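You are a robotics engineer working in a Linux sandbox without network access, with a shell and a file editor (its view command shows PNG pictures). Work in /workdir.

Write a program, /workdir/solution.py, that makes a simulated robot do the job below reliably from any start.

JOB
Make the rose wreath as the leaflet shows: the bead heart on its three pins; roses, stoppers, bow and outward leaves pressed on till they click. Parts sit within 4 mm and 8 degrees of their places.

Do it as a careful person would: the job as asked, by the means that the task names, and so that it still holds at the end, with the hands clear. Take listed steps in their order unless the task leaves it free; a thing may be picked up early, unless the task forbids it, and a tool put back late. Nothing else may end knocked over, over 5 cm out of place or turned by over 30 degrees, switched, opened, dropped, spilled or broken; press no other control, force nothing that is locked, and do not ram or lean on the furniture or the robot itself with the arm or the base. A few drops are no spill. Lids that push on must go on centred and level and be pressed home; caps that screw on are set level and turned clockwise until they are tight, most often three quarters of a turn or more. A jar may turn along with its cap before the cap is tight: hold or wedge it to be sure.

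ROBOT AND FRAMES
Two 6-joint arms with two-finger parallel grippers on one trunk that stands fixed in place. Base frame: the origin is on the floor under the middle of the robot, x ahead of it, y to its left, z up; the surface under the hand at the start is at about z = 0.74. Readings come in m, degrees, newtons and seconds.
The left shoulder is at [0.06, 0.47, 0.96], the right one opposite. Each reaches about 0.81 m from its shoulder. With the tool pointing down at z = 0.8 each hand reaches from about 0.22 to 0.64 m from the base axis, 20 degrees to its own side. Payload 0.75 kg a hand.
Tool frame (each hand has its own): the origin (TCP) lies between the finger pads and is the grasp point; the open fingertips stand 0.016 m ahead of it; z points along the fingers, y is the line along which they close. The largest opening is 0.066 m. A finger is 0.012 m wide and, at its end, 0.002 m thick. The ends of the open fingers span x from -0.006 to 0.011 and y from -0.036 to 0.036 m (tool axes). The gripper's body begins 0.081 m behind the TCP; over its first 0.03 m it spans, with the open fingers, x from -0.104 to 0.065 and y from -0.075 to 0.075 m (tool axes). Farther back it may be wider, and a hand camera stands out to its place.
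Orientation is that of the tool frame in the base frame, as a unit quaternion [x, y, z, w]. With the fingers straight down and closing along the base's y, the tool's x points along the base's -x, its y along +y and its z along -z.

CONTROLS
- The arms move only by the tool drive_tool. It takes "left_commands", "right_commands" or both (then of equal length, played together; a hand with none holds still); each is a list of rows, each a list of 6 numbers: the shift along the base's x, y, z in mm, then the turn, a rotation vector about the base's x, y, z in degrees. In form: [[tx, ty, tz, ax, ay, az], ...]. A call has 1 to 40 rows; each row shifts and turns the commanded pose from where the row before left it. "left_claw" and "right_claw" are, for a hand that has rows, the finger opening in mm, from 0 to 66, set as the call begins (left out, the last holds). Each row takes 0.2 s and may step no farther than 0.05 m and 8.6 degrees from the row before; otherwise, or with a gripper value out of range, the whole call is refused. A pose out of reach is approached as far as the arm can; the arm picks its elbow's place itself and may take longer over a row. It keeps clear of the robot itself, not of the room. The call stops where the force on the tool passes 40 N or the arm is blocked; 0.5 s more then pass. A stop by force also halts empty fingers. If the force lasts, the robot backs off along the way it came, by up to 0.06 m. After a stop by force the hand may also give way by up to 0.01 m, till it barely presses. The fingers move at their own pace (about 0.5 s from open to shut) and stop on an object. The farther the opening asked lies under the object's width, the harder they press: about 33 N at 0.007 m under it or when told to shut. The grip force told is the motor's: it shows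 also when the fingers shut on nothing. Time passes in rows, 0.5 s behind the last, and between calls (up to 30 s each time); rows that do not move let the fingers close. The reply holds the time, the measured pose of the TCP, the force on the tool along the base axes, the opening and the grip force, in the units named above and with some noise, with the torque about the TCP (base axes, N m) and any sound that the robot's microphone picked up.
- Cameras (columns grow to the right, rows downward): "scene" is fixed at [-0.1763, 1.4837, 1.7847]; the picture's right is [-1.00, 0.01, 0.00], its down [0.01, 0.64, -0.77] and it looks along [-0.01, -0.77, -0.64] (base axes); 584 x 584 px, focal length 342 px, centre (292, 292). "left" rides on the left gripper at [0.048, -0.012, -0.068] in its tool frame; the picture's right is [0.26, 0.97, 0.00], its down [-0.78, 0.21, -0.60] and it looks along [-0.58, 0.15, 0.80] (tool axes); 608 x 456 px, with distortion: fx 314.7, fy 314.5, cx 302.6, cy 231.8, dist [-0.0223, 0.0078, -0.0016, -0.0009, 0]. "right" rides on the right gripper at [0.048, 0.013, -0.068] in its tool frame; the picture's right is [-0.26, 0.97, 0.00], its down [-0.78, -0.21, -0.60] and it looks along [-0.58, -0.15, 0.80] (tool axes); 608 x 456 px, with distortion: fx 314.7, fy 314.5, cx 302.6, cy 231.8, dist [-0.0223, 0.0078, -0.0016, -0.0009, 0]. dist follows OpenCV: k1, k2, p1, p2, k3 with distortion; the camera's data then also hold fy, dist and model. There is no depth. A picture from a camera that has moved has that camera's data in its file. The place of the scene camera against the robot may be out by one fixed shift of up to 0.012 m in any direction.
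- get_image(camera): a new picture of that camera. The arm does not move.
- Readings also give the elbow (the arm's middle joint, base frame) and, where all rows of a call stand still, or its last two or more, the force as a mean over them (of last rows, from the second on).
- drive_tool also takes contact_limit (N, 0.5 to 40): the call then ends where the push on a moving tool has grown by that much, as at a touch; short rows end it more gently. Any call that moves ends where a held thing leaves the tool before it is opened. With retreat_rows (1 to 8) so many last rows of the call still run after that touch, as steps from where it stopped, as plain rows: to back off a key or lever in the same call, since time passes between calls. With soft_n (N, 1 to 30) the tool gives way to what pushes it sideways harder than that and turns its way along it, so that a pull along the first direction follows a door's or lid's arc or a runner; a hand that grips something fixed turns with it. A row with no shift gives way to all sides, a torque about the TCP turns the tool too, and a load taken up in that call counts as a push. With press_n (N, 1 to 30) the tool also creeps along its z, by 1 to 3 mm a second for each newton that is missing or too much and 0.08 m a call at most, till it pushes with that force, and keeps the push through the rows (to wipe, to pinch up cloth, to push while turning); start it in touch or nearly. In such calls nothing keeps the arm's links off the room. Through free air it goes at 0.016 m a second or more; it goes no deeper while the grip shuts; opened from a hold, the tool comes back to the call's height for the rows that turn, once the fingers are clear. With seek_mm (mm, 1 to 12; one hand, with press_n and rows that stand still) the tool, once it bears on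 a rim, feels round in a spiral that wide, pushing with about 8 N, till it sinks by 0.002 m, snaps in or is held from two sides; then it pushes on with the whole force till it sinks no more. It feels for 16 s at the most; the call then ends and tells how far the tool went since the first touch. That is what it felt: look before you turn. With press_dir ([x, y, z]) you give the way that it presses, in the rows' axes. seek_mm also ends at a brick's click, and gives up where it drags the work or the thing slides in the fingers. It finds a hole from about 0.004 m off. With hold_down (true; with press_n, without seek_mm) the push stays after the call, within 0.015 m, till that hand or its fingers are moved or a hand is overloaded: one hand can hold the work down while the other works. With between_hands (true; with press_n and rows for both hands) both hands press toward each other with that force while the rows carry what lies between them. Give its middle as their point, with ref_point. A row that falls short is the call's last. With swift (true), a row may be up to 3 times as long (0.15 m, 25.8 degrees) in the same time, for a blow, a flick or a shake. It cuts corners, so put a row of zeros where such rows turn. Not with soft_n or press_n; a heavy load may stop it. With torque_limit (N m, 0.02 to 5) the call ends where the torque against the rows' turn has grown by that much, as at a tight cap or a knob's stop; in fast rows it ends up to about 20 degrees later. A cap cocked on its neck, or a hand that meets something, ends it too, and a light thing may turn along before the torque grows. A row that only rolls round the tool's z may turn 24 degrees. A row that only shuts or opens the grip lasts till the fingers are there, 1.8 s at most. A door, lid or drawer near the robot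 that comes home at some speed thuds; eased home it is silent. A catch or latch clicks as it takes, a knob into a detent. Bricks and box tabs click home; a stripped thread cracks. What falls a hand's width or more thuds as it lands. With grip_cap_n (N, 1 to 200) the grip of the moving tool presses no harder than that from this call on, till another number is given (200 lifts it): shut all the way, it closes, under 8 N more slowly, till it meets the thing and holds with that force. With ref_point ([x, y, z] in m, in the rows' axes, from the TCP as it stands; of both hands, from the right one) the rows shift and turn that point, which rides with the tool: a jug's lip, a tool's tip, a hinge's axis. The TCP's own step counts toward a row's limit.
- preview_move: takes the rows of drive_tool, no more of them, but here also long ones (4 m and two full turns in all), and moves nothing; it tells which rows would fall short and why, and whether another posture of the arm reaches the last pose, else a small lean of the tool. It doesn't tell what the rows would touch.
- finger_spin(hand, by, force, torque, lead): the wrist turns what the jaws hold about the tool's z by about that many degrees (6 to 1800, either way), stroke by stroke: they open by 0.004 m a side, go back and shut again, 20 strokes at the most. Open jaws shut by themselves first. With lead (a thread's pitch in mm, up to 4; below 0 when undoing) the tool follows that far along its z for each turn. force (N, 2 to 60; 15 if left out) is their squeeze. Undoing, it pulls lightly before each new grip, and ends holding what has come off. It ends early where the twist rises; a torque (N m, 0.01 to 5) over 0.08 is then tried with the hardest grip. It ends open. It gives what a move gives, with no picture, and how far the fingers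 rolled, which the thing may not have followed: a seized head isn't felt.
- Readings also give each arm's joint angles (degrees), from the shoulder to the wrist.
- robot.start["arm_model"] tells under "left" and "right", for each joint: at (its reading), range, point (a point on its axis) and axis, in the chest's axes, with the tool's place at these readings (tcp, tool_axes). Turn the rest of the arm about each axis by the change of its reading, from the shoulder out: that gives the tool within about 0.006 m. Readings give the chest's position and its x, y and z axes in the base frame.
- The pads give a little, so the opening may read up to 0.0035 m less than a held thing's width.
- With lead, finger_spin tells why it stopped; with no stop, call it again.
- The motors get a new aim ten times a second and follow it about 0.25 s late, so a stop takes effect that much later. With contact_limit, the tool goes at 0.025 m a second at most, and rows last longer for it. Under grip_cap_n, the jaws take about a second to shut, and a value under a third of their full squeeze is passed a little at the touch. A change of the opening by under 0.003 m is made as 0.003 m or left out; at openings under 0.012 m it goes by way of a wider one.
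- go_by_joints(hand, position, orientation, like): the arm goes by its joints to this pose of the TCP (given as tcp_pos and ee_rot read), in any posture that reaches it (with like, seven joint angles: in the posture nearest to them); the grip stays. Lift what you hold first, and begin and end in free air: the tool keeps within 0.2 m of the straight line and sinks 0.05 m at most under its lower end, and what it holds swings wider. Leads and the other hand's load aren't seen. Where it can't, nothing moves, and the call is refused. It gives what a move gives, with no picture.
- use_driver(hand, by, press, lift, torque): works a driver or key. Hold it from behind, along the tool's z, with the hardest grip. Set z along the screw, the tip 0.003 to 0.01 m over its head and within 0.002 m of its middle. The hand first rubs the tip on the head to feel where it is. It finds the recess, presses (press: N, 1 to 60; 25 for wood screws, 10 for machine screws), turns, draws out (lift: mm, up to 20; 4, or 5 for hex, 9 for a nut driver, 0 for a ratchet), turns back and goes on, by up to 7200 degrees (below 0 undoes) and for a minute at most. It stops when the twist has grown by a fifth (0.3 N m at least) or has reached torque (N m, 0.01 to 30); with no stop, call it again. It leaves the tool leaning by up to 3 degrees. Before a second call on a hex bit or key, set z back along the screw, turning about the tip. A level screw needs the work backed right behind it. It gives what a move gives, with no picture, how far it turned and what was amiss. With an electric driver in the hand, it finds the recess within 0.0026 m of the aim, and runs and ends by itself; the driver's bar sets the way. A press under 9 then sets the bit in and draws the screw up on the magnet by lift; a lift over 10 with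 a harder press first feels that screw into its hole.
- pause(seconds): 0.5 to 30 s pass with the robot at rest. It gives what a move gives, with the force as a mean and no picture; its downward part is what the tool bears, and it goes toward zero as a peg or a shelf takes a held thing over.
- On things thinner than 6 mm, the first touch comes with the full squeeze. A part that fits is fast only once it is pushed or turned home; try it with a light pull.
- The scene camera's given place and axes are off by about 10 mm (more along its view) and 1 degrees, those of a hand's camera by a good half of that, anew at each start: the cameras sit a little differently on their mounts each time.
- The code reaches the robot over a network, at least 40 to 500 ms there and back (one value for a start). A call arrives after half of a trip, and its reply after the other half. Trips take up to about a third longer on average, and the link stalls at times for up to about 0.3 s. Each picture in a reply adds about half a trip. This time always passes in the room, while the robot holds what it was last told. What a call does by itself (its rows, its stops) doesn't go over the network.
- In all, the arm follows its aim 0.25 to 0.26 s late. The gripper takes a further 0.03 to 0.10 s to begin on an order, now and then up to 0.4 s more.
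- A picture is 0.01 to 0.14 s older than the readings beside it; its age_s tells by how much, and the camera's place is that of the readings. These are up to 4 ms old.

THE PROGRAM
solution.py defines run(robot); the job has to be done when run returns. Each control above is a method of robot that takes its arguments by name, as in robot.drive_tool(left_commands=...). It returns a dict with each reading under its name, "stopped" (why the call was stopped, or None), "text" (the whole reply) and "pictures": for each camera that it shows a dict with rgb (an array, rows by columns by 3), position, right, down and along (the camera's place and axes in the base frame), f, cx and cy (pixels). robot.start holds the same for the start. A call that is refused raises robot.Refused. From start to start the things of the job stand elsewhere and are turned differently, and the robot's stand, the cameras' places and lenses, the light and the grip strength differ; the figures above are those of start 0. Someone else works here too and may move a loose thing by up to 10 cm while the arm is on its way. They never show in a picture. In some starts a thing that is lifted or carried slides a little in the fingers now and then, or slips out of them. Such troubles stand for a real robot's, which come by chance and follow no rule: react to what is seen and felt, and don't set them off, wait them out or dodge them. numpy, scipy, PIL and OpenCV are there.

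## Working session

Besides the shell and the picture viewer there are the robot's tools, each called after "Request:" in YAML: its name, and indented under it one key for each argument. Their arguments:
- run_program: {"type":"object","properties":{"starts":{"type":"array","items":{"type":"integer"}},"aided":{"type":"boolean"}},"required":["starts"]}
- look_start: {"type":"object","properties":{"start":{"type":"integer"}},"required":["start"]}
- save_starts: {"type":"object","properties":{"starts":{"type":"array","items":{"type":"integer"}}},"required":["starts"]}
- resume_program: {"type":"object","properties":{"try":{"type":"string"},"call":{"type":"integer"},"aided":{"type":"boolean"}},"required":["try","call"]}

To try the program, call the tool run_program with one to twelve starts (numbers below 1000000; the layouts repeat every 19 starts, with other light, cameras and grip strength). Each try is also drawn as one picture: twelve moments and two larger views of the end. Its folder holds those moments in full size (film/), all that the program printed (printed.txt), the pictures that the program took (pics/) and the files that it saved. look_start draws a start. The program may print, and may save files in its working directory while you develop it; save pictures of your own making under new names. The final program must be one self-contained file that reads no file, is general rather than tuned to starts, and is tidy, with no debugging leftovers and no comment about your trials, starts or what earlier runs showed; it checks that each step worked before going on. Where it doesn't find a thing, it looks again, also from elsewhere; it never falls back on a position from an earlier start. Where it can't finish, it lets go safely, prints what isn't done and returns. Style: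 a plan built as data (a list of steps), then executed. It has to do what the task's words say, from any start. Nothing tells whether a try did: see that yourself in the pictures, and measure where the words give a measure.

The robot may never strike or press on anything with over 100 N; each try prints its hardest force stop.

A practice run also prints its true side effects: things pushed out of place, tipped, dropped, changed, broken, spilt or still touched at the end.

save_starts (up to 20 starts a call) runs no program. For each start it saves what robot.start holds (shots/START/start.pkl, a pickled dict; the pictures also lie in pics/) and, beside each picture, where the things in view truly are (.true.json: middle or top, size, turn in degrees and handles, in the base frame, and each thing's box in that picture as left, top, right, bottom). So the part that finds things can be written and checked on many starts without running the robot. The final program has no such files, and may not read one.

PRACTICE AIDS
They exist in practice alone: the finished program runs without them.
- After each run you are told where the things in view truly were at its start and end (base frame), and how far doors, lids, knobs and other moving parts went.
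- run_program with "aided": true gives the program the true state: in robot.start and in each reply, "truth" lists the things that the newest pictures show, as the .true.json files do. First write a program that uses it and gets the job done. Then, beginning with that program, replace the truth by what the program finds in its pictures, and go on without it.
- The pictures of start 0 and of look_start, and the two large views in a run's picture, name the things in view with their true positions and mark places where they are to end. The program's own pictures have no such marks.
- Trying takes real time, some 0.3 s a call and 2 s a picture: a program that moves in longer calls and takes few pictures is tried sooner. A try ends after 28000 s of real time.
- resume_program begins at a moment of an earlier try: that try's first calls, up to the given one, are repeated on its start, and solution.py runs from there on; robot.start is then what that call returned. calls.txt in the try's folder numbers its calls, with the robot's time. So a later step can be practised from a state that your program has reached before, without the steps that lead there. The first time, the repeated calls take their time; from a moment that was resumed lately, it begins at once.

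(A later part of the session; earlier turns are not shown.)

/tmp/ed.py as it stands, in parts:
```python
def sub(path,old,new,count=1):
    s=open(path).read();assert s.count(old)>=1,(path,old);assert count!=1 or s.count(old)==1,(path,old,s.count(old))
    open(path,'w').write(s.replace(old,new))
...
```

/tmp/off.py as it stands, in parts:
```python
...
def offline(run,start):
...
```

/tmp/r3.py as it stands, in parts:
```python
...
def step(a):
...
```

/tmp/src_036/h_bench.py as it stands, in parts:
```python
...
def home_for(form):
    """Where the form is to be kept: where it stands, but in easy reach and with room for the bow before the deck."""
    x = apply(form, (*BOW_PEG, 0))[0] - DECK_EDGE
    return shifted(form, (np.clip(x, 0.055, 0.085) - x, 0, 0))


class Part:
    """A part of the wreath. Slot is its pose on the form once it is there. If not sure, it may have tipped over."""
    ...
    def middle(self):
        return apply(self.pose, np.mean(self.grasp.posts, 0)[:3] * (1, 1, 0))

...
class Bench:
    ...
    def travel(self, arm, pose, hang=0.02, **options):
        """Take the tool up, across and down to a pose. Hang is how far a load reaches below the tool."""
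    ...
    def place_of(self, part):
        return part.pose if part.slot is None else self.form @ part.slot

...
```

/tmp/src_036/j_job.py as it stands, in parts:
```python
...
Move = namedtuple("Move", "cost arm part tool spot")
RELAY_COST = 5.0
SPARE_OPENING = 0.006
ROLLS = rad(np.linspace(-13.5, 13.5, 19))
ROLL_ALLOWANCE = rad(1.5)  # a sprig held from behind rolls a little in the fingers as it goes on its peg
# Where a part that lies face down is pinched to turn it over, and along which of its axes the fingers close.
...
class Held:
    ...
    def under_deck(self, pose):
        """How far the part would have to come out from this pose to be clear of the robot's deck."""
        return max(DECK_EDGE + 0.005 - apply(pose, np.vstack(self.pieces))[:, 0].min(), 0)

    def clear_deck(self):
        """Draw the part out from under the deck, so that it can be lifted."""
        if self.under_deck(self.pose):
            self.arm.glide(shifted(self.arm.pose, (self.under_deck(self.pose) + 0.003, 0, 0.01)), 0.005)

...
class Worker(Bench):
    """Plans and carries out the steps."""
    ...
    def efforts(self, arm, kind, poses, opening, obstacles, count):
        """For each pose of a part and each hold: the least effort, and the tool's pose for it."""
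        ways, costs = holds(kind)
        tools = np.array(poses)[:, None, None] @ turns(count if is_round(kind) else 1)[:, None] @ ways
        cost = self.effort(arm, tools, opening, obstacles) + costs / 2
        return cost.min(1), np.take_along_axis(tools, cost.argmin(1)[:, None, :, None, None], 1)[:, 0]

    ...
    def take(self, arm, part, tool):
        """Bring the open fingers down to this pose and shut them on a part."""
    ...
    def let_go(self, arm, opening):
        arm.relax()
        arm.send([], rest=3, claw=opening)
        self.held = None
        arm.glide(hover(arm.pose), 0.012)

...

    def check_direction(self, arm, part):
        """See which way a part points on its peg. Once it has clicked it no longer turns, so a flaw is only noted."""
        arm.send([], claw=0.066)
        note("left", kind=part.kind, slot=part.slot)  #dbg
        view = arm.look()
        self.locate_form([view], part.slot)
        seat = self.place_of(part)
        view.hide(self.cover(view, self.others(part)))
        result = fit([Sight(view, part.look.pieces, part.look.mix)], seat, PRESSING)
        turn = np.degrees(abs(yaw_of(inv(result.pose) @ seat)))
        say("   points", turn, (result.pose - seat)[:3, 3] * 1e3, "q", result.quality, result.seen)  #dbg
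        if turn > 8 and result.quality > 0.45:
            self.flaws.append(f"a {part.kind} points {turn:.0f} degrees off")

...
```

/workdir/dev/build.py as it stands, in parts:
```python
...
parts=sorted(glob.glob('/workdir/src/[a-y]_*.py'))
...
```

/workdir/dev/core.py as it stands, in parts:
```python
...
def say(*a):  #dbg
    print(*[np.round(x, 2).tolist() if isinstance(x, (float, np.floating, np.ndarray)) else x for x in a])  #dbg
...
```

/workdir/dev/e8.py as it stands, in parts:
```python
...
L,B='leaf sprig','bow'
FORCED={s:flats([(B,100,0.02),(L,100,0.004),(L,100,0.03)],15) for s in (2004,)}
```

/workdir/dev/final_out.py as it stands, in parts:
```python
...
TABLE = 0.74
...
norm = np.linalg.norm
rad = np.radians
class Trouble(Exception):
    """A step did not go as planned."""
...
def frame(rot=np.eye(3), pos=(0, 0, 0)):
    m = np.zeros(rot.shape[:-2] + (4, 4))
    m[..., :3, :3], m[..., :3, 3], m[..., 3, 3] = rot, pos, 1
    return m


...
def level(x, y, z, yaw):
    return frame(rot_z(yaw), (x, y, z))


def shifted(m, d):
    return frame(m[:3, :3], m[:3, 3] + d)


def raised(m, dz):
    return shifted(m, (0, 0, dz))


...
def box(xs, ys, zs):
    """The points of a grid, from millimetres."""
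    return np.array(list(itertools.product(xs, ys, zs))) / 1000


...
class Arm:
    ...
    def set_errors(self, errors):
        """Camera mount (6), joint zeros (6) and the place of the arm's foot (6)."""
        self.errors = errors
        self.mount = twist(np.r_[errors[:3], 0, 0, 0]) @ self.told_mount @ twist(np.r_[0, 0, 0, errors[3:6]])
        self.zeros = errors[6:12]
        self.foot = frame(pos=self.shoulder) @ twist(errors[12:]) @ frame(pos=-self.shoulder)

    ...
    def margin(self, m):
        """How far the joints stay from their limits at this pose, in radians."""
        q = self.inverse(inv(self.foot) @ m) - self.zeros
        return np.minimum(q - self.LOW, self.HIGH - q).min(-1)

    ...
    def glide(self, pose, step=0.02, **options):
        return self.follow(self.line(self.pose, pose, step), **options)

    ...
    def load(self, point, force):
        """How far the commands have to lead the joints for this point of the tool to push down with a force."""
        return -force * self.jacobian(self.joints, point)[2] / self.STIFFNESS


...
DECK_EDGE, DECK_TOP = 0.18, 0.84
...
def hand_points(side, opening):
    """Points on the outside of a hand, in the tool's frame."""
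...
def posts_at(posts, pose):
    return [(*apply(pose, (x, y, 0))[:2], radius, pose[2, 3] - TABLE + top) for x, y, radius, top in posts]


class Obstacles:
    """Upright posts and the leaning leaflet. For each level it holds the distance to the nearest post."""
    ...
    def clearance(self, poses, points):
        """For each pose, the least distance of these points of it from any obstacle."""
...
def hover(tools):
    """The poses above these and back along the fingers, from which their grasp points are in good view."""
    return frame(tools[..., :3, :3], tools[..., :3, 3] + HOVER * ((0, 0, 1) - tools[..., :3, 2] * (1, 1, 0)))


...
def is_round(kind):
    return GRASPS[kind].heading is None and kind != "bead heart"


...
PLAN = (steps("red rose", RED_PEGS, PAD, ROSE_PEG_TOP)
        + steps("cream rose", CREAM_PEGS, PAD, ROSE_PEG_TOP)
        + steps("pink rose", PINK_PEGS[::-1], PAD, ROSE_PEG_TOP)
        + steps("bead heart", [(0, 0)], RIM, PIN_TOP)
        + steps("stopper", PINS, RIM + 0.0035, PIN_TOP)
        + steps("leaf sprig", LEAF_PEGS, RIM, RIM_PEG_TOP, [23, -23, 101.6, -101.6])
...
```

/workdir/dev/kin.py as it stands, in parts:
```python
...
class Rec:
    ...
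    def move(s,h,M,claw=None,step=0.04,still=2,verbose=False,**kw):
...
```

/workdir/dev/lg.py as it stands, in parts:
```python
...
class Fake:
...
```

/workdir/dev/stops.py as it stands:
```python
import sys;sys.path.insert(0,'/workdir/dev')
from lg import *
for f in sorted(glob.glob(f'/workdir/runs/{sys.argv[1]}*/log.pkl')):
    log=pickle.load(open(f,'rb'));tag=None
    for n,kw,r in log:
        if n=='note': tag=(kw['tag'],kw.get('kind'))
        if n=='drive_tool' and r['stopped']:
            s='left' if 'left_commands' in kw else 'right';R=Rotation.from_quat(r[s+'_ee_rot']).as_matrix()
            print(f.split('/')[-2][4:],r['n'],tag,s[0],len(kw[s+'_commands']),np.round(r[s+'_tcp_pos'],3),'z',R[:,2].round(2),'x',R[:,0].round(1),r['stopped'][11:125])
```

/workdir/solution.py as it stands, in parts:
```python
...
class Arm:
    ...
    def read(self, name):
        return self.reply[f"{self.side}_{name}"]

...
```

View /workdir/view/a.png

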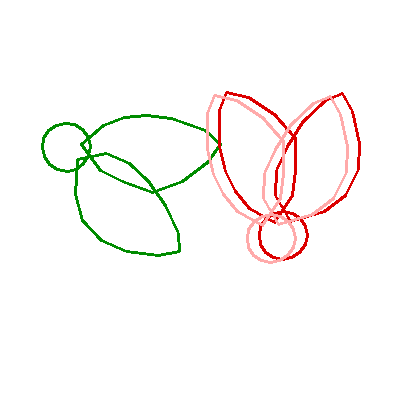

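```bash
cd /workdir; sed -n 272,318p runs/036_start93/out.txt | cut -c1-170; grep -n "def attempt" -A22 src/j_job.py; grep -n "clear_deck" src/*.py
```

```text
   held [-0.14, -0.22, 0.81] [-0.0, 0.01, 0.62] q 0.89 0.92 164 w 11.0
   set [0.37, 0.78, 1.35]
leaf sprig [140.7, -97.9] left from [260.37, 148.78] cost 7.89 lean 27.0 via None call 650
   inspect [-0.95, -0.29] 0.9 101
   at [-0.02, 0.23, 1.48] 1 
   shut [-0.72, -0.9, 0.06] [-0.01, 0.02, 2.26] 0.89 w 11.0 g 26.2 grip [7.25, 0.36, 21.99]
   roll -1.11 [0.54, 0.66, 0.73, 0.82, 0.88, 0.84, 0.79, 0.66, 0.57, 0.5]
   held [-0.01, -0.25, 0.2] [1.11, -0.01, 2.36] q 0.74 0.8 25 w 11.0
   held [-0.01, -0.23, 0.2] [1.11, -0.01, 2.36] q 0.72 0.8 25 w 11.0
   form [-0.51, 0.46] 0.96 q 0.89 119
     near [0.58, -0.07, 23.58] rot [0.1, -0.1, -0.0] F [-2.1, 2.6, 1.0] 
     in [1.36, 0.03, 9.68] rot [0.1, -0.3, 0.0] F [-1.1, 0.8, 1.6] 
     down [1.86, -0.38, 3.89] rot [-0.1, -0.4, 0.2] F [-0.8, -0.3, 1.9] 
     press 4 [0.86, -0.05, 1.59] rot [-0.1, -0.2, 0.4] F [-1.7, 1.8, 5.1] 
     press 8 [0.78, 0.02, 0.61] rot [-0.4, 0.1, 0.7] F [0.5, -0.0, 7.7] snap
   form [-1.41, 1.29] 0.91 q 0.76 22
   points 1.13 [1.77, -0.36, 0.07] q 0.92 89
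leaf sprig [39.3, 150.1] left from [233.17, 292.56] cost 0.91 lean 8.0 via None call 687
   inspect [-1.17, 1.5] 0.89 100
   at [0.52, -0.3, 0.26] 1 
   shut [-0.13, 0.22, 0.82] [-0.06, -0.49, -1.83] 0.77 w 11.0 g 26.0 grip [3.99, -0.15, 21.14]
   roll -0.32 0.81
   held [-0.12, 0.04, 0.47] [0.04, 0.01, 0.31] q 0.81 0.88 172 w 11.0
   roll -0.31 0.86
   held [-0.16, 0.04, 0.53] [0.04, 0.01, 0.31] q 0.86 0.91 172 w 11.0
   form [1.28, -0.03] 1.16 q 0.87 244
     near [-0.03, 0.53, 21.91] rot [0.2, -0.2, 0.1] F [0.6, 0.1, 1.5] 
     in [-0.76, -0.29, 6.25] rot [0.1, 0.3, 0.1] F [0.0, 0.4, 2.6] 
     down [-0.13, -0.71, 2.43] rot [-0.1, 0.0, 0.2] F [-0.7, 1.9, 7.1] 
     press 4 [0.08, -0.21, 1.74] rot [-0.1, 0.0, 0.1] F [-0.2, 0.9, 9.2] snap
   form [0.37, 0.55] 1.01 q 0.86 135
   points 1.36 [-0.13, -1.06, 0.21] q 0.94 139
leaf sprig [39.3, -150.1] left from [593.6, 192.89] cost 9.73 lean 16.0 via [244.0, 4.0] call 713
   inspect [-0.05, -0.38] 0.9 106
   at [0.7, 0.37, 1.11] 1 
   shut [0.1, -0.1, -0.02] [0.03, 0.0, 0.77] 0.84 w 11.0 g 26.0 grip [5.2, 0.03, 22.76]
   held [0.0, -0.01, -0.22] [0.0, 0.0, 0.0] q 0.9 0.91 23 w 11.0
   set [2.66, -2.35, 1.18]
leaf sprig [39.3, -150.1] right from [246.66, 1.65] cost 0.09 lean 0.0 via None call 730
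   inspect [-0.43, 1.04] 0.83 88
   at [0.36, -0.23, 1.65] 1 
   shut [-0.68, 0.29, 0.04] [0.01, 0.04, -0.43] 0.55 w 11.0 g 25.7 grip [1.87, -0.2, 22.49]
   roll -0.43 0.88
   held [-0.04, 0.15, 0.2] [-0.0, 0.0, 0.43] q 0.87 0.88 19 w 11.0
   roll -0.64 0.88
   held [-0.04, 0.13, 0.12] [-0.01, 0.0, 0.65] q 0.86 0.87 19 w 11.0
   form [-4.88, 9.38] 2.07 q 0.38 193
589:    def attempt(self, step):
590-        """Make one move toward a step."""
591-        loose = [part for part in self.parts if part.kind == step.kind and part.slot is None]
592-        if loose and not any(part.sure for part in loose):
593-            self.part = loose[0]
594-            self.stand_up(self.part)
595-            return
596-        move = self.choose(step, [part for part in loose if part.sure])
597-        say(step.kind, step.slot[:2, 3] * 1e3, move.arm.side, "from", move.part.pose[:2, 3] * 1e3, "cost", move.cost, "lean", np.degrees(np.arccos(-move.tool[2, 2])), "via", None if move.spot is None else move.spot[:2, 3] * 1e3, "call", self.robot.n)  #dbg
598-        self.part = move.part
599-        held = self.pick(move.arm, move.part, move.tool)
600-        if held is None:
601-            return
602-        if move.spot is not None:
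603-            self.set_down(held, move.spot)
604-        elif step.kind == "bead heart":
605-            self.lay_heart(held, step)
606-        else:
607-            self.press_on(held, step)
608-
609-    def free_hands(self):
610-        """Put back what is held, open the fingers and lift them."""
611-        held = self.held
src/j_job.py:129:    def clear_deck(self):
src/j_job.py:291:        held.clear_deck()
src/j_job.py:388:            self.take(arm, part, take).clear_deck()
```

```bash
cd /workdir; python3 - <<'E'
import sys
sys.path.insert(0,'/tmp')
from ed import *
J='src/j_job.py'
sub(J,'''    def clear_deck(self):
        """Draw the part out from under the deck, so that it can be lifted."""
        if self.under_deck(self.pose):
            self.arm.glide(shifted(self.arm.pose, (self.under_deck(self.pose) + 0.003, 0, 0.01)), 0.005)

''','')
sub(J,'''        held.clear_deck()
        return held
''','''        self.draw_out(held)
        return held

    def draw_out(self, held):
        """Draw a part out from under the deck or the wreath's leaves, so that it catches on nothing as it is lifted."""
        arm, points = held.arm, np.vstack(held.pieces)
        if held.under_deck(held.pose):
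            arm.glide(shifted(arm.pose, (held.under_deck(held.pose) + 0.003, 0, 0.01)), 0.005)
        leaves = [post for part in self.placed if part.kind == "leaf sprig"
                  for post in posts_at(part.grasp.posts, self.place_of(part))]
        if Obstacles(leaves, None).clearance(raised(held.pose, 0.01), points) < 0.025:
            obstacles, shifts = self.obstacles(held.part), box(range(-32, 33, 8), range(-32, 33, 8), (6,))
            tools = np.array([shifted(arm.pose, shift) for shift in shifts])
            room = np.minimum(obstacles.clearance(tools @ held.grip, points),
                              obstacles.clearance(tools, hand_points(arm.side, held.part.grasp.width)))
            barred = (arm.margin(tools) < rad(1)) | [held.under_deck(tool @ held.grip) > 0 for tool in tools]
            say("   draw out", shifts[(norm(shifts, axis=1) - 5 * np.minimum(room, 0.014) + barred).argmin()] * 1e3, "room", room[40] * 1e3, room[(norm(shifts, axis=1) - 5 * np.minimum(room, 0.014) + barred).argmin()] * 1e3)  #dbg
            arm.glide(tools[(norm(shifts, axis=1) - 5 * np.minimum(room, 0.014) + barred).argmin()], 0.005)
            arm.glide(raised(arm.pose, 0.045), 0.012)
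''')
sub(J,"self.take(arm, part, take).clear_deck()","self.draw_out(self.take(arm, part, take))")
sub(J,'''        loose = [part for part in self.parts if part.kind == step.kind and part.slot is None]
        if loose and not any''','''        loose = [part for part in self.parts if part.kind == step.kind and part.slot is None]
        if step.kind == "leaf sprig":  # first take any that would come to lie under this one's leaves
            leaves = Part(step.kind, self.form @ step.slot).middle
            loose = [part for part in loose if norm((part.middle - leaves)[:2]) < 0.075] or loose
        if step.kind == "bow" and (self.form @ step.slot)[0, 3] < DECK_EDGE + 0.04:
            self.pull_form()
            return
        if loose and not any''')
sub(J,'''    def check_direction(self''','''    def pull_form(self):
        """Slide the form out from the robot's deck, by a rose or a stopper that lies in line with its middle."""
        back, moves = (home_for(self.form) - self.form)[:3, 3], []
        for part in [part for part in self.placed if is_round(part.kind)]:
            part.pose, obstacles = self.place_of(part), self.obstacles(part)
            lever = (part.pose - self.form)[1, 3]
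            for arm in self.arms:
                costs, tools = self.efforts(arm, part.kind, [part.pose], part.grasp.opening, obstacles, 36)
                costs[arm.margin(tools + frame(pos=back) - np.eye(4)) < rad(3)] = np.inf
                moves.append(Move(costs.min() + (lever / 0.015) ** 2, arm, part, tools[0, costs.argmin()], None))
        cost, arm, part, tool, _ = min(moves, key=lambda move: move.cost)
        say("pull", back * 1e3, cost, arm.side, part.kind, part.slot[:2, 3] * 1e3, "lean", np.degrees(np.arccos(-tool[2, 2])), "call", self.robot.n)  #dbg
        if not np.isfinite(cost):
            raise Trouble("the form stands too near the robot, and no hand can pull it out")
        self.travel(arm, hover(tool), claw=part.grasp.opening)
        self.take(arm, part, tool)
        self.held, self.stale = None, True
        arm.glide(shifted(arm.pose, 1.1 * back), 0.005, rest=3)
        self.let_go(arm, part.grasp.width + SPARE_OPENING)

    def check_direction(self''')
E
grep -n "def home_for" -A5 src/h_bench.py; python3 dev/build.py; cat > /tmp/o5.py <<'E'
import sys
sys.path.insert(0,'/tmp')
from off import *
st,arms,V=offline('037_start112',112);E,form=pickle.load(open('/tmp/c112.pkl','rb'))
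w=Worker(Fake(st))
for a,e in zip(w.arms,E): a.set_errors(e)
# how near the deck can the bow still be put on?
for y in(-0.05,0.03,0.07,0.17):
  out=[]
  for gap in(0.0,0.01,0.02,0.03,0.04,0.05,0.06):
    w.form=level(DECK_EDGE+0.126+gap,y,TABLE,0);w.parts=[]
    for s in PLAN[:-1]:
        p=Part(s.kind,w.form@s.slot);p.slot=s.slot;w.parts.append(p)
    ob=w.obstacles();out.append(min(w.efforts(a,'bow',[w.form@PLAN[-1].slot],0.024,ob,48)[0].min() for a in w.arms))
  print(y,np.round(out,1))
  w.form=level(0.3,y,TABLE,0);res=[]
  for p in w.placed:
    if is_round(p.kind) and abs(p.slot[1,3])<0.04:
        ob=w.obstacles(p);res.append((p.kind[:3],tuple((p.slot[:2,3]*1e3).round().tolist()),[round(float(min(w.efforts(a,p.kind,[w.place_of(p)],o,ob,36)[0].min() for a in w.arms)),1) for o in(p.grasp.opening,p.grasp.width+0.01)]))
  print('  ',res)
E
python3 /tmp/o5.py
```

```text
13:def home_for(form):
14-    """Where the form is to be kept: where it stands, but in easy reach and with room for the bow before the deck."""
15-    x = apply(form, (*BOW_PEG, 0))[0] - DECK_EDGE
16-    return shifted(form, (np.clip(x, 0.055, 0.085) - x, 0, 0))
17-
18-
-0.05 [inf 6.  3.6 3.2 3.2 3.2 3.2]
   [('red', (30.0, 27.0), [3.0, 2.8]), ('red', (30.0, -27.0), [3.3, 3.1]), ('cre', (82.0, 36.0), [0.6, 0.5]), ('cre', (82.0, -36.0), [0.2, 0.2]), ('cre', (-61.0, 0.0), [0.0, 0.0]), ('pin', (-19.0, -28.0), [2.4, 2.2]), ('pin', (-19.0, 28.0), [2.3, 2.1]), ('sto', (123.0, 0.0), [8.7, 5.2])]
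0.03 [inf 5.9 3.6 3.2 3.2 3.2 3.2]
   [('red', (30.0, 27.0), [3.2, 3.0]), ('red', (30.0, -27.0), [3.0, 2.8]), ('cre', (82.0, 36.0), [0.2, 0.2]), ('cre', (82.0, -36.0), [0.3, 0.3]), ('cre', (-61.0, 0.0), [0.0, 0.0]), ('pin', (-19.0, -28.0), [2.3, 2.1]), ('pin', (-19.0, 28.0), [2.3, 2.1]), ('sto', (123.0, 0.0), [9.0, 5.3])]
0.07 [inf 6.  3.6 3.2 3.2 3.2 3.2]
   [('red', (30.0, 27.0), [3.6, 3.3]), ('red', (30.0, -27.0), [3.0, 2.8]), ('cre', (82.0, 36.0), [0.2, 0.2]), ('cre', (82.0, -36.0), [0.5, 0.5]), ('cre', (-61.0, 0.0), [0.0, 0.0]), ('pin', (-19.0, -28.0), [2.3, 2.1]), ('pin', (-19.0, 28.0), [2.3, 2.1]), ('sto', (123.0, 0.0), [8.4, 5.3])]
0.17 [inf 5.9 3.7 3.2 3.2 3.2 3.2]
   [('red', (30.0, 27.0), [4.3, 4.5]), ('red', (30.0, -27.0), [3.0, 2.8]), ('cre', (82.0, 36.0), [0.2, 0.2]), ('cre', (82.0, -36.0), [0.5, 0.5]), ('cre', (-61.0, 0.0), [0.0, 0.0]), ('pin', (-19.0, -28.0), [2.3, 2.1]), ('pin', (-19.0, 28.0), [2.3, 2.1]), ('sto', (123.0, 0.0), [8.4, 5.3])]
```

```bash
cd /workdir; python3 - <<'E'
import sys
sys.path.insert(0,'/tmp')
from ed import *
J='src/j_job.py'
sub(J,"arm.margin(tools + frame(pos=back) - np.eye(4))","arm.margin(frame(pos=back) @ tools)")
sub(J,"< DECK_EDGE + 0.04:","< DECK_EDGE + 0.03:")
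sub(J,"[:2]) < 0.075] or loose","[:2]) < SPRIG_ROOM] or loose")
sub(J,"SPARE_OPENING = 0.006\n","SPARE_OPENING = 0.006\nSPRIG_ROOM = 0.075\n")
sub(J,"        arm.glide(shifted(arm.pose, 1.1 * back), 0.005, rest=3)\n","        arm.glide(shifted(arm.pose, 1.1 * back), 0.005, rest=3)\n        self.form = shifted(self.form, back)\n")
s=open('dev/e8.py').read()
s=s[:s.index('FORCED={')]+'''def sprigs_only(room):
    def f():
        PLAN[:]=PLAN[15:];globals()['SPRIG_ROOM']=room
    return f
def pushed(keep,before,dx):
    def f():
        P=list(PLAN);PLAN[:]=[P[i] for i in keep];d0=Worker.do
        def do(w,step):
            if step is P[before]:
                h0=home_for;globals()['home_for']=lambda form:shifted(form,(dx,0,0))
                w.pull_form();globals()['home_for']=h0;say('PUSHED')
            return d0(w,step)
        Worker.do=do
    return f
FORCED={2012:sprigs_only(0),2031:sprigs_only(0.075),2050:sprigs_only(0),2069:sprigs_only(0.075),
        2013:pushed([0,1,4,15,16,17,18,19],16,-0.065),2014:pushed(range(20),19,-0.075),2015:pushed([0,1,2,3,4,19],19,-0.09)}
'''
open('dev/e8.py','w').write(s)
E
python3 dev/build.py dev/rec.py dev/e8.py; python3 -c "import ast;ast.parse(open('solution.py').read())"
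```

```text
(no output)
```

Request:
run_program:
  starts: [2012,2031,2050,2069,2013,2014,2015]

```text
start 2012: the program ran to its end; ended at 469 s after 286 calls; force stops 0; side effects: none; picture: runs/040_start2012/film.png
truly, at the start (base frame, m): pegged heart form middle [0.392, 0.07, 0.762], turned -90.0 degrees; leaf sprig middle [0.252, 0.307, 0.75], turned -65.0 degrees; leaf sprig middle [0.268, 0.201, 0.75], turned -103.0 degrees; leaf sprig middle [0.55, 0.437, 0.75], turned 133.0 degrees; leaf sprig middle [0.598, 0.177, 0.75], turned -179.0 degrees; eyelet bead heart middle [0.344, 0.431, 0.747], turned -93.0 degrees; cream silk rose middle [0.64, -0.212, 0.76], turned 121.0 degrees; cream silk rose middle [0.324, -0.364, 0.76], turned 114.0 degrees; cream silk rose middle [0.411, -0.317, 0.76], turned -89.0 degrees; pink silk rose middle [0.593, -0.092, 0.76], turned -70.0 degrees; pink silk rose middle [0.257, -0.151, 0.76], turned 116.0 degrees; red silk rose middle [0.312, -0.235, 0.76], turned 3.0 degrees; red silk rose middle [0.647, -0.354, 0.76], turned -79.0 degrees; pink silk rose middle [0.421, -0.149, 0.76], turned -98.0 degrees; pink silk rose middle [0.49, -0.259, 0.76], turned -82.0 degrees; pink silk rose middle [0.56, -0.341, 0.76], turned 85.0 degrees
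truly, at the end (base frame, m): pegged heart form middle [0.389, 0.067, 0.762], turned -91.0 degrees; leaf sprig middle [0.415, -0.103, 0.774], turned 168.0 degrees; leaf sprig middle [0.539, 0.173, 0.774], turned -67.0 degrees; leaf sprig middle [0.416, 0.236, 0.774], turned 11.0 degrees; leaf sprig middle [0.538, -0.038, 0.774], turned -111.0 degrees; eyelet bead heart middle [0.344, 0.431, 0.747], turned -93.0 degrees; cream silk rose middle [0.64, -0.212, 0.76], turned 121.0 degrees; cream silk rose middle [0.324, -0.364, 0.76], turned 114.0 degrees; cream silk rose middle [0.411, -0.317, 0.76], turned -89.0 degrees; pink silk rose middle [0.593, -0.092, 0.76], turned -70.0 degrees; pink silk rose middle [0.257, -0.151, 0.76], turned 116.0 degrees; red silk rose middle [0.312, -0.235, 0.76], turned 3.0 degrees; red silk rose middle [0.647, -0.354, 0.76], turned -79.0 degrees; pink silk rose middle [0.419, -0.155, 0.76], turned -98.0 degrees; pink silk rose middle [0.49, -0.259, 0.76], turned -82.0 degrees; pink silk rose middle [0.56, -0.341, 0.76], turned 85.0 degrees

start 2031: the program ran to its end; ended at 492 s after 303 calls; force stops 0; side effects: none; picture: runs/040_start2031/film.png
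truly, at the start (base frame, m): pegged heart form middle [0.392, 0.07, 0.762], turned -90.0 degrees; leaf sprig middle [0.252, 0.307, 0.75], turned -65.0 degrees; leaf sprig middle [0.268, 0.201, 0.75], turned -103.0 degrees; leaf sprig middle [0.598, 0.177, 0.75], turned -179.0 degrees; eyelet bead heart middle [0.344, 0.431, 0.747], turned -93.0 degrees; cream silk rose middle [0.64, -0.212, 0.76], turned 121.0 degrees; cream silk rose middle [0.324, -0.364, 0.76], turned 114.0 degrees; cream silk rose middle [0.411, -0.317, 0.76], turned -89.0 degrees; pink silk rose middle [0.593, -0.092, 0.76], turned -70.0 degrees; red silk rose middle [0.312, -0.235, 0.76], turned 3.0 degrees; red silk rose middle [0.647, -0.354, 0.76], turned -79.0 degrees; pink silk rose middle [0.421, -0.149, 0.76], turned -98.0 degrees; pink silk rose middle [0.49, -0.259, 0.76], turned -82.0 degrees; pink silk rose middle [0.56, -0.341, 0.76], turned 85.0 degrees; pink silk rose middle [0.523, -0.178, 0.76], turned 21.0 degrees; red stopper middle [0.38, 0.373, 0.75], turned -67.0 degrees
truly, at the end (base frame, m): pegged heart form middle [0.39, 0.07, 0.762], turned -89.0 degrees; leaf sprig middle [0.422, -0.099, 0.774], turned 170.0 degrees; leaf sprig middle [0.411, 0.24, 0.774], turned 13.0 degrees; leaf sprig middle [0.543, -0.03, 0.774], turned -110.0 degrees; leaf sprig middle [0.536, 0.18, 0.774], turned -66.0 degrees; eyelet bead heart middle [0.344, 0.431, 0.747], turned -93.0 degrees; cream silk rose middle [0.64, -0.212, 0.76], turned 121.0 degrees; cream silk rose middle [0.324, -0.364, 0.76], turned 114.0 degrees; cream silk rose middle [0.411, -0.317, 0.76], turned -89.0 degrees; pink silk rose middle [0.593, -0.092, 0.76], turned -70.0 degrees; pink silk rose middle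 [0.257, -0.151, 0.76], turned 116.0 degrees; red silk rose middle [0.312, -0.235, 0.76], turned 3.0 degrees; red silk rose middle [0.647, -0.354, 0.76], turned -79.0 degrees; pink silk rose middle [0.501, -0.127, 0.759], turned -89.0 degrees; pink silk rose middle [0.49, -0.259, 0.76], turned -82.0 degrees; pink silk rose middle [0.56, -0.341, 0.76], turned 85.0 degrees

start 2050: the program ran to its end; ended at 535 s after 333 calls; force stops 0; side effects: none; picture: runs/040_start2050/film.png
truly, at the start (base frame, m): pegged heart form middle [0.392, 0.07, 0.762], turned -90.0 degrees; leaf sprig middle [0.252, 0.306, 0.75], turned -65.0 degrees; leaf sprig middle [0.269, 0.201, 0.75], turned -103.0 degrees; leaf sprig middle [0.55, 0.437, 0.75], turned 133.0 degrees; leaf sprig middle [0.598, 0.177, 0.75], turned -179.0 degrees; eyelet bead heart middle [0.345, 0.431, 0.747], turned -93.0 degrees; cream silk rose middle [0.64, -0.212, 0.76], turned 121.0 degrees; cream silk rose middle [0.324, -0.364, 0.76], turned 114.0 degrees; cream silk rose middle [0.411, -0.317, 0.76], turned -89.0 degrees; pink silk rose middle [0.593, -0.092, 0.76], turned -70.0 degrees; pink silk rose middle [0.257, -0.151, 0.76], turned 116.0 degrees; red silk rose middle [0.312, -0.235, 0.76], turned 3.0 degrees; red silk rose middle [0.647, -0.354, 0.76], turned -79.0 degrees; pink silk rose middle [0.421, -0.149, 0.76], turned -98.0 degrees; pink silk rose middle [0.49, -0.259, 0.76], turned -82.0 degrees; pink silk rose middle [0.56, -0.341, 0.76], turned 85.0 degrees
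truly, at the end (base frame, m): pegged heart form middle [0.39, 0.07, 0.762], turned -90.0 degrees; leaf sprig middle [0.414, 0.239, 0.774], turned 12.0 degrees; leaf sprig middle [0.538, 0.179, 0.774], turned -65.0 degrees; leaf sprig middle [0.541, -0.034, 0.774], turned -115.0 degrees; leaf sprig middle [0.42, -0.099, 0.774], turned 169.0 degrees; eyelet bead heart middle [0.345, 0.431, 0.747], turned -93.0 degrees; cream silk rose middle [0.64, -0.212, 0.76], turned 121.0 degrees; cream silk rose middle [0.324, -0.364, 0.76], turned 114.0 degrees; cream silk rose middle [0.411, -0.317, 0.76], turned -89.0 degrees; pink silk rose middle [0.593, -0.092, 0.76], turned -70.0 degrees; pink silk rose middle [0.257, -0.151, 0.76], turned 116.0 degrees; red silk rose middle [0.312, -0.235, 0.76], turned 3.0 degrees; red silk rose middle [0.647, -0.354, 0.76], turned -79.0 degrees; pink silk rose middle [0.421, -0.15, 0.76], turned -98.0 degrees; pink silk rose middle [0.49, -0.259, 0.76], turned -82.0 degrees; pink silk rose middle [0.56, -0.341, 0.76], turned 85.0 degrees

start 2069: the program ran to its end; ended at 701 s after 358 calls; force stops 0; side effects: none; picture: runs/040_start2069/film.png
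truly, at the start (base frame, m): pegged heart form middle [0.392, 0.07, 0.762], turned -90.0 degrees; leaf sprig middle [0.252, 0.306, 0.75], turned -65.0 degrees; leaf sprig middle [0.269, 0.201, 0.75], turned -103.0 degrees; leaf sprig middle [0.55, 0.437, 0.75], turned 133.0 degrees; leaf sprig middle [0.598, 0.177, 0.75], turned -179.0 degrees; eyelet bead heart middle [0.345, 0.431, 0.747], turned -93.0 degrees; cream silk rose middle [0.64, -0.212, 0.76], turned 121.0 degrees; cream silk rose middle [0.324, -0.364, 0.76], turned 114.0 degrees; cream silk rose middle [0.411, -0.317, 0.76], turned -89.0 degrees; pink silk rose middle [0.593, -0.092, 0.76], turned -70.0 degrees; pink silk rose middle [0.257, -0.151, 0.76], turned 116.0 degrees; red silk rose middle [0.312, -0.235, 0.76], turned 3.0 degrees; red silk rose middle [0.647, -0.354, 0.76], turned -79.0 degrees; pink silk rose middle [0.421, -0.149, 0.76], turned -98.0 degrees; pink silk rose middle [0.49, -0.259, 0.76], turned -82.0 degrees; pink silk rose middle [0.56, -0.341, 0.76], turned 85.0 degrees
truly, at the end (base frame, m): pegged heart form middle [0.392, 0.074, 0.762], turned -89.0 degrees; leaf sprig middle [0.422, -0.095, 0.774], turned 167.0 degrees; leaf sprig middle [0.414, 0.244, 0.774], turned 13.0 degrees; leaf sprig middle [0.543, -0.028, 0.774], turned -112.0 degrees; leaf sprig middle [0.539, 0.183, 0.774], turned -66.0 degrees; eyelet bead heart middle [0.345, 0.431, 0.747], turned -93.0 degrees; cream silk rose middle [0.64, -0.212, 0.76], turned 121.0 degrees; cream silk rose middle [0.324, -0.364, 0.76], turned 114.0 degrees; cream silk rose middle [0.411, -0.317, 0.76], turned -89.0 degrees; pink silk rose middle [0.593, -0.092, 0.76], turned -70.0 degrees; pink silk rose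 middle [0.257, -0.151, 0.76], turned 116.0 degrees; red silk rose middle [0.312, -0.235, 0.76], turned 3.0 degrees; red silk rose middle [0.647, -0.354, 0.76], turned -79.0 degrees; pink silk rose middle [0.421, -0.149, 0.76], turned -98.0 degrees; pink silk rose middle [0.49, -0.259, 0.76], turned -82.0 degrees; pink silk rose middle [0.56, -0.341, 0.76], turned 85.0 degrees

start 2013: the program ran to its end; ended at 746 s after 428 calls; force stops 0; side effects: none; picture: runs/040_start2013/film.png
truly, at the start (base frame, m): pegged heart form middle [0.392, 0.07, 0.762], turned -90.0 degrees; leaf sprig middle [0.255, 0.32, 0.75], turned -91.0 degrees; leaf sprig middle [0.278, 0.175, 0.75], turned -73.0 degrees; leaf sprig middle [0.556, 0.465, 0.75], turned -106.0 degrees; leaf sprig middle [0.551, 0.355, 0.75], turned 20.0 degrees; eyelet bead heart middle [0.37, 0.408, 0.747], turned -90.0 degrees; cream silk rose middle [0.458, -0.405, 0.76], turned -144.0 degrees; cream silk rose middle [0.316, -0.192, 0.76], turned -39.0 degrees; cream silk rose middle [0.589, -0.356, 0.76], turned -152.0 degrees; pink silk rose middle [0.591, -0.093, 0.76], turned 155.0 degrees; pink silk rose middle [0.492, -0.158, 0.76], turned -16.0 degrees; red silk rose middle [0.271, -0.299, 0.76], turned -88.0 degrees; red silk rose middle [0.64, -0.231, 0.76], turned -122.0 degrees; pink silk rose middle [0.485, -0.312, 0.76], turned 153.0 degrees; pink silk rose middle [0.4, -0.157, 0.76], turned -57.0 degrees; pink silk rose middle [0.395, -0.316, 0.76], turned 86.0 degrees
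truly, at the end (base frame, m): pegged heart form middle [0.366, 0.072, 0.762], turned -91.0 degrees; leaf sprig middle [0.393, 0.24, 0.774], turned 11.0 degrees; leaf sprig middle [0.392, -0.098, 0.774], turned 168.0 degrees; leaf sprig middle [0.514, -0.034, 0.774], turned -115.0 degrees; leaf sprig middle [0.516, 0.177, 0.774], turned -67.0 degrees; eyelet bead heart middle [0.37, 0.408, 0.747], turned -90.0 degrees; cream silk rose middle [0.295, 0.073, 0.784], turned -99.0 degrees; cream silk rose middle [0.316, -0.192, 0.76], turned -39.0 degrees; cream silk rose middle [0.589, -0.356, 0.76], turned -152.0 degrees; pink silk rose middle [0.591, -0.093, 0.76], turned 155.0 degrees; pink silk rose middle [0.492, -0.158, 0.76], turned -16.0 degrees; red silk rose middle [0.386, 0.045, 0.784], turned 149.0 degrees; red silk rose middle [0.387, 0.098, 0.784], turned -91.0 degrees; pink silk rose middle [0.485, -0.312, 0.76], turned 153.0 degrees; pink silk rose middle [0.4, -0.157, 0.76], turned -57.0 degrees; pink silk rose middle [0.395, -0.316, 0.76], turned 86.0 degrees

start 2014: the program ran to its end; ended at 1696 s after 909 calls; force stops 0; side effects: none; picture: runs/040_start2014/film.png
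truly, at the start (base frame, m): pegged heart form middle [0.392, 0.17, 0.762], turned -90.0 degrees; leaf sprig middle [0.28, 0.443, 0.75], turned -76.0 degrees; leaf sprig middle [0.264, 0.244, 0.75], turned -80.0 degrees; leaf sprig middle [0.57, 0.576, 0.75], turned -151.0 degrees; leaf sprig middle [0.594, 0.311, 0.75], turned 27.0 degrees; eyelet bead heart middle [0.373, 0.52, 0.747], turned -88.0 degrees; cream silk rose middle [0.378, -0.063, 0.76], turned -17.0 degrees; cream silk rose middle [0.261, -0.055, 0.76], turned -43.0 degrees; cream silk rose middle [0.555, -0.237, 0.76], turned -19.0 degrees; pink silk rose middle [0.261, -0.135, 0.76], turned 51.0 degrees; pink silk rose middle [0.445, -0.245, 0.76], turned 2.0 degrees; red silk rose middle [0.238, -0.227, 0.76], turned 146.0 degrees; red silk rose middle [0.378, -0.136, 0.76], turned 170.0 degrees; pink silk rose middle [0.606, -0.157, 0.76], turned -16.0 degrees; pink silk rose middle [0.576, -0.078, 0.76], turned -92.0 degrees; pink silk rose middle [0.347, -0.216, 0.76], turned -53.0 degrees
truly, at the end (base frame, m): pegged heart form middle [0.362, 0.167, 0.762], turned -87.0 degrees; leaf sprig middle [0.397, -0.002, 0.774], turned 170.0 degrees; leaf sprig middle [0.379, 0.336, 0.774], turned 15.0 degrees; leaf sprig middle [0.517, 0.07, 0.774], turned -108.0 degrees; leaf sprig middle [0.506, 0.28, 0.774], turned -64.0 degrees; eyelet bead heart middle [0.365, 0.166, 0.771], turned -87.0 degrees; cream silk rose middle [0.436, 0.134, 0.784], turned 3.0 degrees; cream silk rose middle [0.433, 0.206, 0.784], turned -147.0 degrees; cream silk rose middle [0.292, 0.163, 0.784], turned 25.0 degrees; pink silk rose middle [0.335, 0.137, 0.784], turned -55.0 degrees; pink silk rose middle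 [0.376, 0.247, 0.784], turned -18.0 degrees; red silk rose middle [0.384, 0.14, 0.784], turned 17.0 degrees; red silk rose middle [0.382, 0.194, 0.784], turned 46.0 degrees; pink silk rose middle [0.383, 0.087, 0.784], turned 12.0 degrees; pink silk rose middle [0.427, 0.26, 0.784], turned -158.0 degrees; pink silk rose middle [0.435, 0.079, 0.784], turned 143.0 degrees

start 2015: the program ran to its end; ended at 626 s after 359 calls; force stops 0; side effects: none; picture: runs/040_start2015/film.png
truly, at the start (base frame, m): pegged heart form middle [0.392, -0.03, 0.762], turned -90.0 degrees; leaf sprig middle [0.255, 0.224, 0.75], turned -85.0 degrees; leaf sprig middle [0.278, 0.097, 0.75], turned -130.0 degrees; leaf sprig middle [0.572, 0.328, 0.75], turned -7.0 degrees; leaf sprig middle [0.706, 0.455, 0.75], turned -48.0 degrees; eyelet bead heart middle [0.372, 0.332, 0.747], turned -90.0 degrees; cream silk rose middle [0.334, -0.337, 0.76], turned -75.0 degrees; cream silk rose middle [0.234, -0.251, 0.76], turned -43.0 degrees; cream silk rose middle [0.545, -0.384, 0.76], turned 67.0 degrees; pink silk rose middle [0.502, -0.303, 0.76], turned -175.0 degrees; pink silk rose middle [0.426, -0.271, 0.76], turned 47.0 degrees; red silk rose middle [0.542, -0.474, 0.76], turned 153.0 degrees; red silk rose middle [0.601, -0.196, 0.76], turned 38.0 degrees; pink silk rose middle [0.334, -0.254, 0.76], turned -117.0 degrees; pink silk rose middle [0.47, -0.426, 0.76], turned 1.0 degrees; red stopper middle [0.501, 0.249, 0.75], turned -101.0 degrees
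truly, at the end (base frame, m): pegged heart form middle [0.373, -0.013, 0.762], turned -87.0 degrees; leaf sprig middle [0.255, 0.224, 0.75], turned -85.0 degrees; leaf sprig middle [0.254, 0.113, 0.75], turned -132.0 degrees; leaf sprig middle [0.572, 0.328, 0.75], turned -7.0 degrees; leaf sprig middle [0.706, 0.455, 0.75], turned -48.0 degrees; eyelet bead heart middle [0.372, 0.332, 0.747], turned -90.0 degrees; cream silk rose middle [0.303, -0.017, 0.784], turned -97.0 degrees; cream silk rose middle [0.447, -0.046, 0.784], turned 146.0 degrees; cream silk rose middle [0.444, 0.026, 0.784], turned 103.0 degrees; pink silk rose middle [0.502, -0.303, 0.76], turned -175.0 degrees; pink silk rose middle [0.426, -0.271, 0.76], turned 47.0 degrees; red silk rose middle [0.392, 0.014, 0.784], turned -147.0 degrees; red silk rose middle [0.395, -0.039, 0.784], turned 63.0 degrees; pink silk rose middle [0.334, -0.254, 0.76], turned -117.0 degrees; pink silk rose middle [0.251, -0.376, 0.76], turned -109.0 degrees; pink silk rose middle [0.246, -0.451, 0.76], turned 5.0 degrees
```

```bash
cd /workdir; python3 dev/brief.py 040 | cut -c1-230; python3 dev/stops.py 040; for d in runs/040_*; do echo "## $d"; grep -E "draw out|^pull|PUSHED|finished|Not done|FAILED|^leaf sprig \[|^bow" $d/out.txt | cut -c1-130; done
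```

```text
== 040_start2012 END cpu 21.059355022 wall 416.5508117675781 calls 286
   dabs [1, 1, 1, 1, 1]
== 040_start2013 END cpu 40.893488655 wall 670.1266710758209 calls 428
   dabs [1, 1, 1, 1, 2, 1, 1, 1]
== 040_start2014 END cpu 77.794234155 wall 1681.4849960803986 calls 909
198 cream[-61.0, 0.0] r [ 554. -240.] c4.99 l32.0 dabs1  0.1/0q0.2 0.1/0q0.1
226 pink[-19.0, -28.0] l [ 262. -136.] c1.93 l22.0 dabs0   the pink rose is no longer where it was call 230 [(None, 'snap', 0.0594, [0.26, -0.109, 0.815])]
499 bead[0.0, 0.0] l [367. 517.] c5.38 l7.0 dabs0 watch4 
713 leaf[39.3, -150.1] l [266. 436.] c1.0 l0.0 dabs0   the fingers did not get down to the leaf sprig call 721 [(None, 'snap', 0.0338, [0.264, 0.434, 0.799])]
   dabs [1, 1, 1, 1, 1, 1, 1, 1, 1, 1, 1, 1, 1, 1, 1, 1, 1, 1, 1]
== 040_start2015 END cpu 39.99131908 wall 644.5184235572815 calls 359
   dabs [1, 1, 1, 1, 3, 1]
== 040_start2031 END cpu 21.289714227 wall 445.65693283081055 calls 303
   dabs [1, 1, 1, 1, 1]
== 040_start2050 END cpu 31.243363101 wall 461.6302831172943 calls 333
171 leaf[39.3, 150.1] l [232. 293.] c1.14 l0.0 dabs0   the fingers did not close on the leaf sprig call 179 [(None, 'snap', 0.0, [0.229, 0.295, 0.761])]
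   dabs [1, 1, 1, 1, 1]
== 040_start2069 END cpu 31.826235756 wall 596.8853290081024 calls 358
90 leaf[140.7, 97.9] l [594. 193.] c1.94 l8.0 dabs0   the fingers did not get down to the leaf sprig call 99 [(None, '', 0.034, [0.593, 0.191, 0.758])]
   dabs [1, 1, 1, 1, 1]
## runs/040_start2012
leaf sprig [140.7, 97.9] left from [246.32, 201.12] cost 0.06 lean 0.0 via None call 91
leaf sprig [140.7, -97.9] left from [593.73, 193.03] cost 8.06 lean 32.0 via None call 120
   draw out [8.0, 0.0, 6.0] room 9.76 17.02
leaf sprig [39.3, 150.1] left from [561.08, 448.43] cost 0.06 lean 0.0 via None call 159
leaf sprig [39.3, -150.1] left from [232.28, 293.96] cost 8.46 lean 27.0 via [372.0, -124.0] call 191
leaf sprig [39.3, -150.1] right from [372.21, -125.45] cost 0.09 lean 0.0 via None call 210
bow [-126.0, 0.0] left from [295.06, -45.59] cost 0.12 lean 8.0 via None call 239
The wreath is finished.
## runs/040_start2013
leaf sprig [140.7, 97.9] left from [560.48, 335.49] cost 0.09 lean 0.0 via None call 171
pull [-65.0, 0.0, 0.0] 0.02 left cream rose [-61.0, 0.0] lean 8.0 call 200
PUSHED
leaf sprig [140.7, -97.9] left from [537.2, 467.9] cost 2.19 lean 16.0 via None call 236
leaf sprig [39.3, 150.1] left from [237.23, 316.48] cost 0.2 lean 0.0 via None call 276
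leaf sprig [39.3, -150.1] left from [236.34, 184.0] cost 7.68 lean 22.0 via [276.0, -140.0] call 302
leaf sprig [39.3, -150.1] right from [276.65, -139.91] cost 0.08 lean 0.0 via None call 319
pull [48.82, 0.0, 0.0] 0.03 right cream rose [-61.0, 0.0] lean 8.0 call 347
bow [-126.0, 0.0] left from [260.67, -38.75] cost 0.23 lean 0.0 via None call 385
The wreath is finished.
## runs/040_start2014
leaf sprig [140.7, 97.9] left from [610.4, 289.55] cost 0.55 lean 8.0 via None call 617
leaf sprig [140.7, -97.9] left from [565.18, 588.69] cost 1.44 lean 16.0 via None call 647
leaf sprig [39.3, 150.1] left from [248.93, 237.52] cost 0.06 lean 0.0 via None call 685
leaf sprig [39.3, -150.1] left from [266.27, 435.62] cost 1.0 lean 0.0 via None call 713
leaf sprig [39.3, -150.1] left from [266.51, 435.18] cost 1.11 lean 0.0 via None call 760
pull [-75.0, 0.0, 0.0] 0.04 left cream rose [-61.0, 0.0] lean 0.0 call 789
PUSHED
pull [53.49, 0.0, 0.0] 0.04 left cream rose [-61.0, 0.0] lean 0.0 call 826
bow [-126.0, 0.0] left from [273.67, 28.23] cost 6.31 lean 0.0 via None call 862
The wreath is finished.
## runs/040_start2015
pull [-90.0, 0.0, 0.0] 0.03 left cream rose [-61.0, 0.0] lean 8.0 call 237
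PUSHED
pull [58.15, 0.0, 0.0] 0.1 right cream rose [-61.0, 0.0] lean 0.0 call 275
bow [-126.0, 0.0] right from [266.06, -143.6] cost 0.05 lean 0.0 via None call 315
The wreath is finished.
## runs/040_start2031
leaf sprig [140.7, 97.9] left from [594.02, 193.74] cost 1.99 lean 8.0 via None call 92
leaf sprig [140.7, -97.9] left from [560.67, 448.82] cost 8.35 lean 0.0 via [244.0, 148.0] call 128
leaf sprig [140.7, -97.9] left from [244.19, 146.14] cost 4.74 lean 27.0 via None call 144
leaf sprig [39.3, 150.1] left from [246.69, 201.2] cost 0.06 lean 0.0 via None call 181
leaf sprig [39.3, -150.1] left from [232.35, 294.24] cost 8.51 lean 27.0 via [372.0, -124.0] call 208
leaf sprig [39.3, -150.1] right from [373.38, -125.47] cost 0.09 lean 0.0 via None call 227
bow [-126.0, 0.0] left from [295.2, -45.17] cost 0.09 lean 8.0 via None call 257
The wreath is finished.
## runs/040_start2050
leaf sprig [140.7, 97.9] left from [247.02, 201.37] cost 0.06 lean 0.0 via None call 90
leaf sprig [140.7, -97.9] left from [561.72, 448.92] cost 8.21 lean 0.0 via [292.0, 180.0] call 118
leaf sprig [140.7, -97.9] left from [293.0, 177.99] cost 4.53 lean 27.0 via None call 134
leaf sprig [39.3, 150.1] left from [232.41, 293.13] cost 1.14 lean 0.0 via None call 171
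leaf sprig [39.3, 150.1] left from [247.28, 221.76] cost 0.06 lean 0.0 via None call 208
leaf sprig [39.3, -150.1] left from [593.96, 193.39] cost 6.95 lean 10.0 via [244.0, 4.0] call 235
   draw out [8.0, 0.0, 6.0] room 10.02 17.88
leaf sprig [39.3, -150.1] right from [246.13, 1.46] cost 0.09 lean 0.0 via None call 256
bow [-126.0, 0.0] left from [294.55, -45.5] cost 0.09 lean 8.0 via None call 287
The wreath is finished.
## runs/040_start2069
leaf sprig [140.7, 97.9] left from [593.98, 193.08] cost 1.94 lean 8.0 via None call 90
leaf sprig [140.7, 97.9] left from [593.61, 193.21] cost 2.23 lean 10.0 via None call 140
leaf sprig [140.7, -97.9] left from [561.52, 448.4] cost 8.37 lean 0.0 via [244.0, 148.0] call 174
leaf sprig [140.7, -97.9] left from [243.83, 147.34] cost 4.75 lean 27.0 via None call 190
leaf sprig [39.3, 150.1] left from [246.33, 201.38] cost 0.06 lean 0.0 via None call 230
leaf sprig [39.3, -150.1] left from [231.87, 294.9] cost 8.47 lean 27.0 via [372.0, -124.0] call 258
leaf sprig [39.3, -150.1] right from [372.89, -128.23] cost 0.09 lean 0.0 via None call 278
bow [-126.0, 0.0] left from [295.28, -45.17] cost 0.09 lean 8.0 via None call 312
The wreath is finished.
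```

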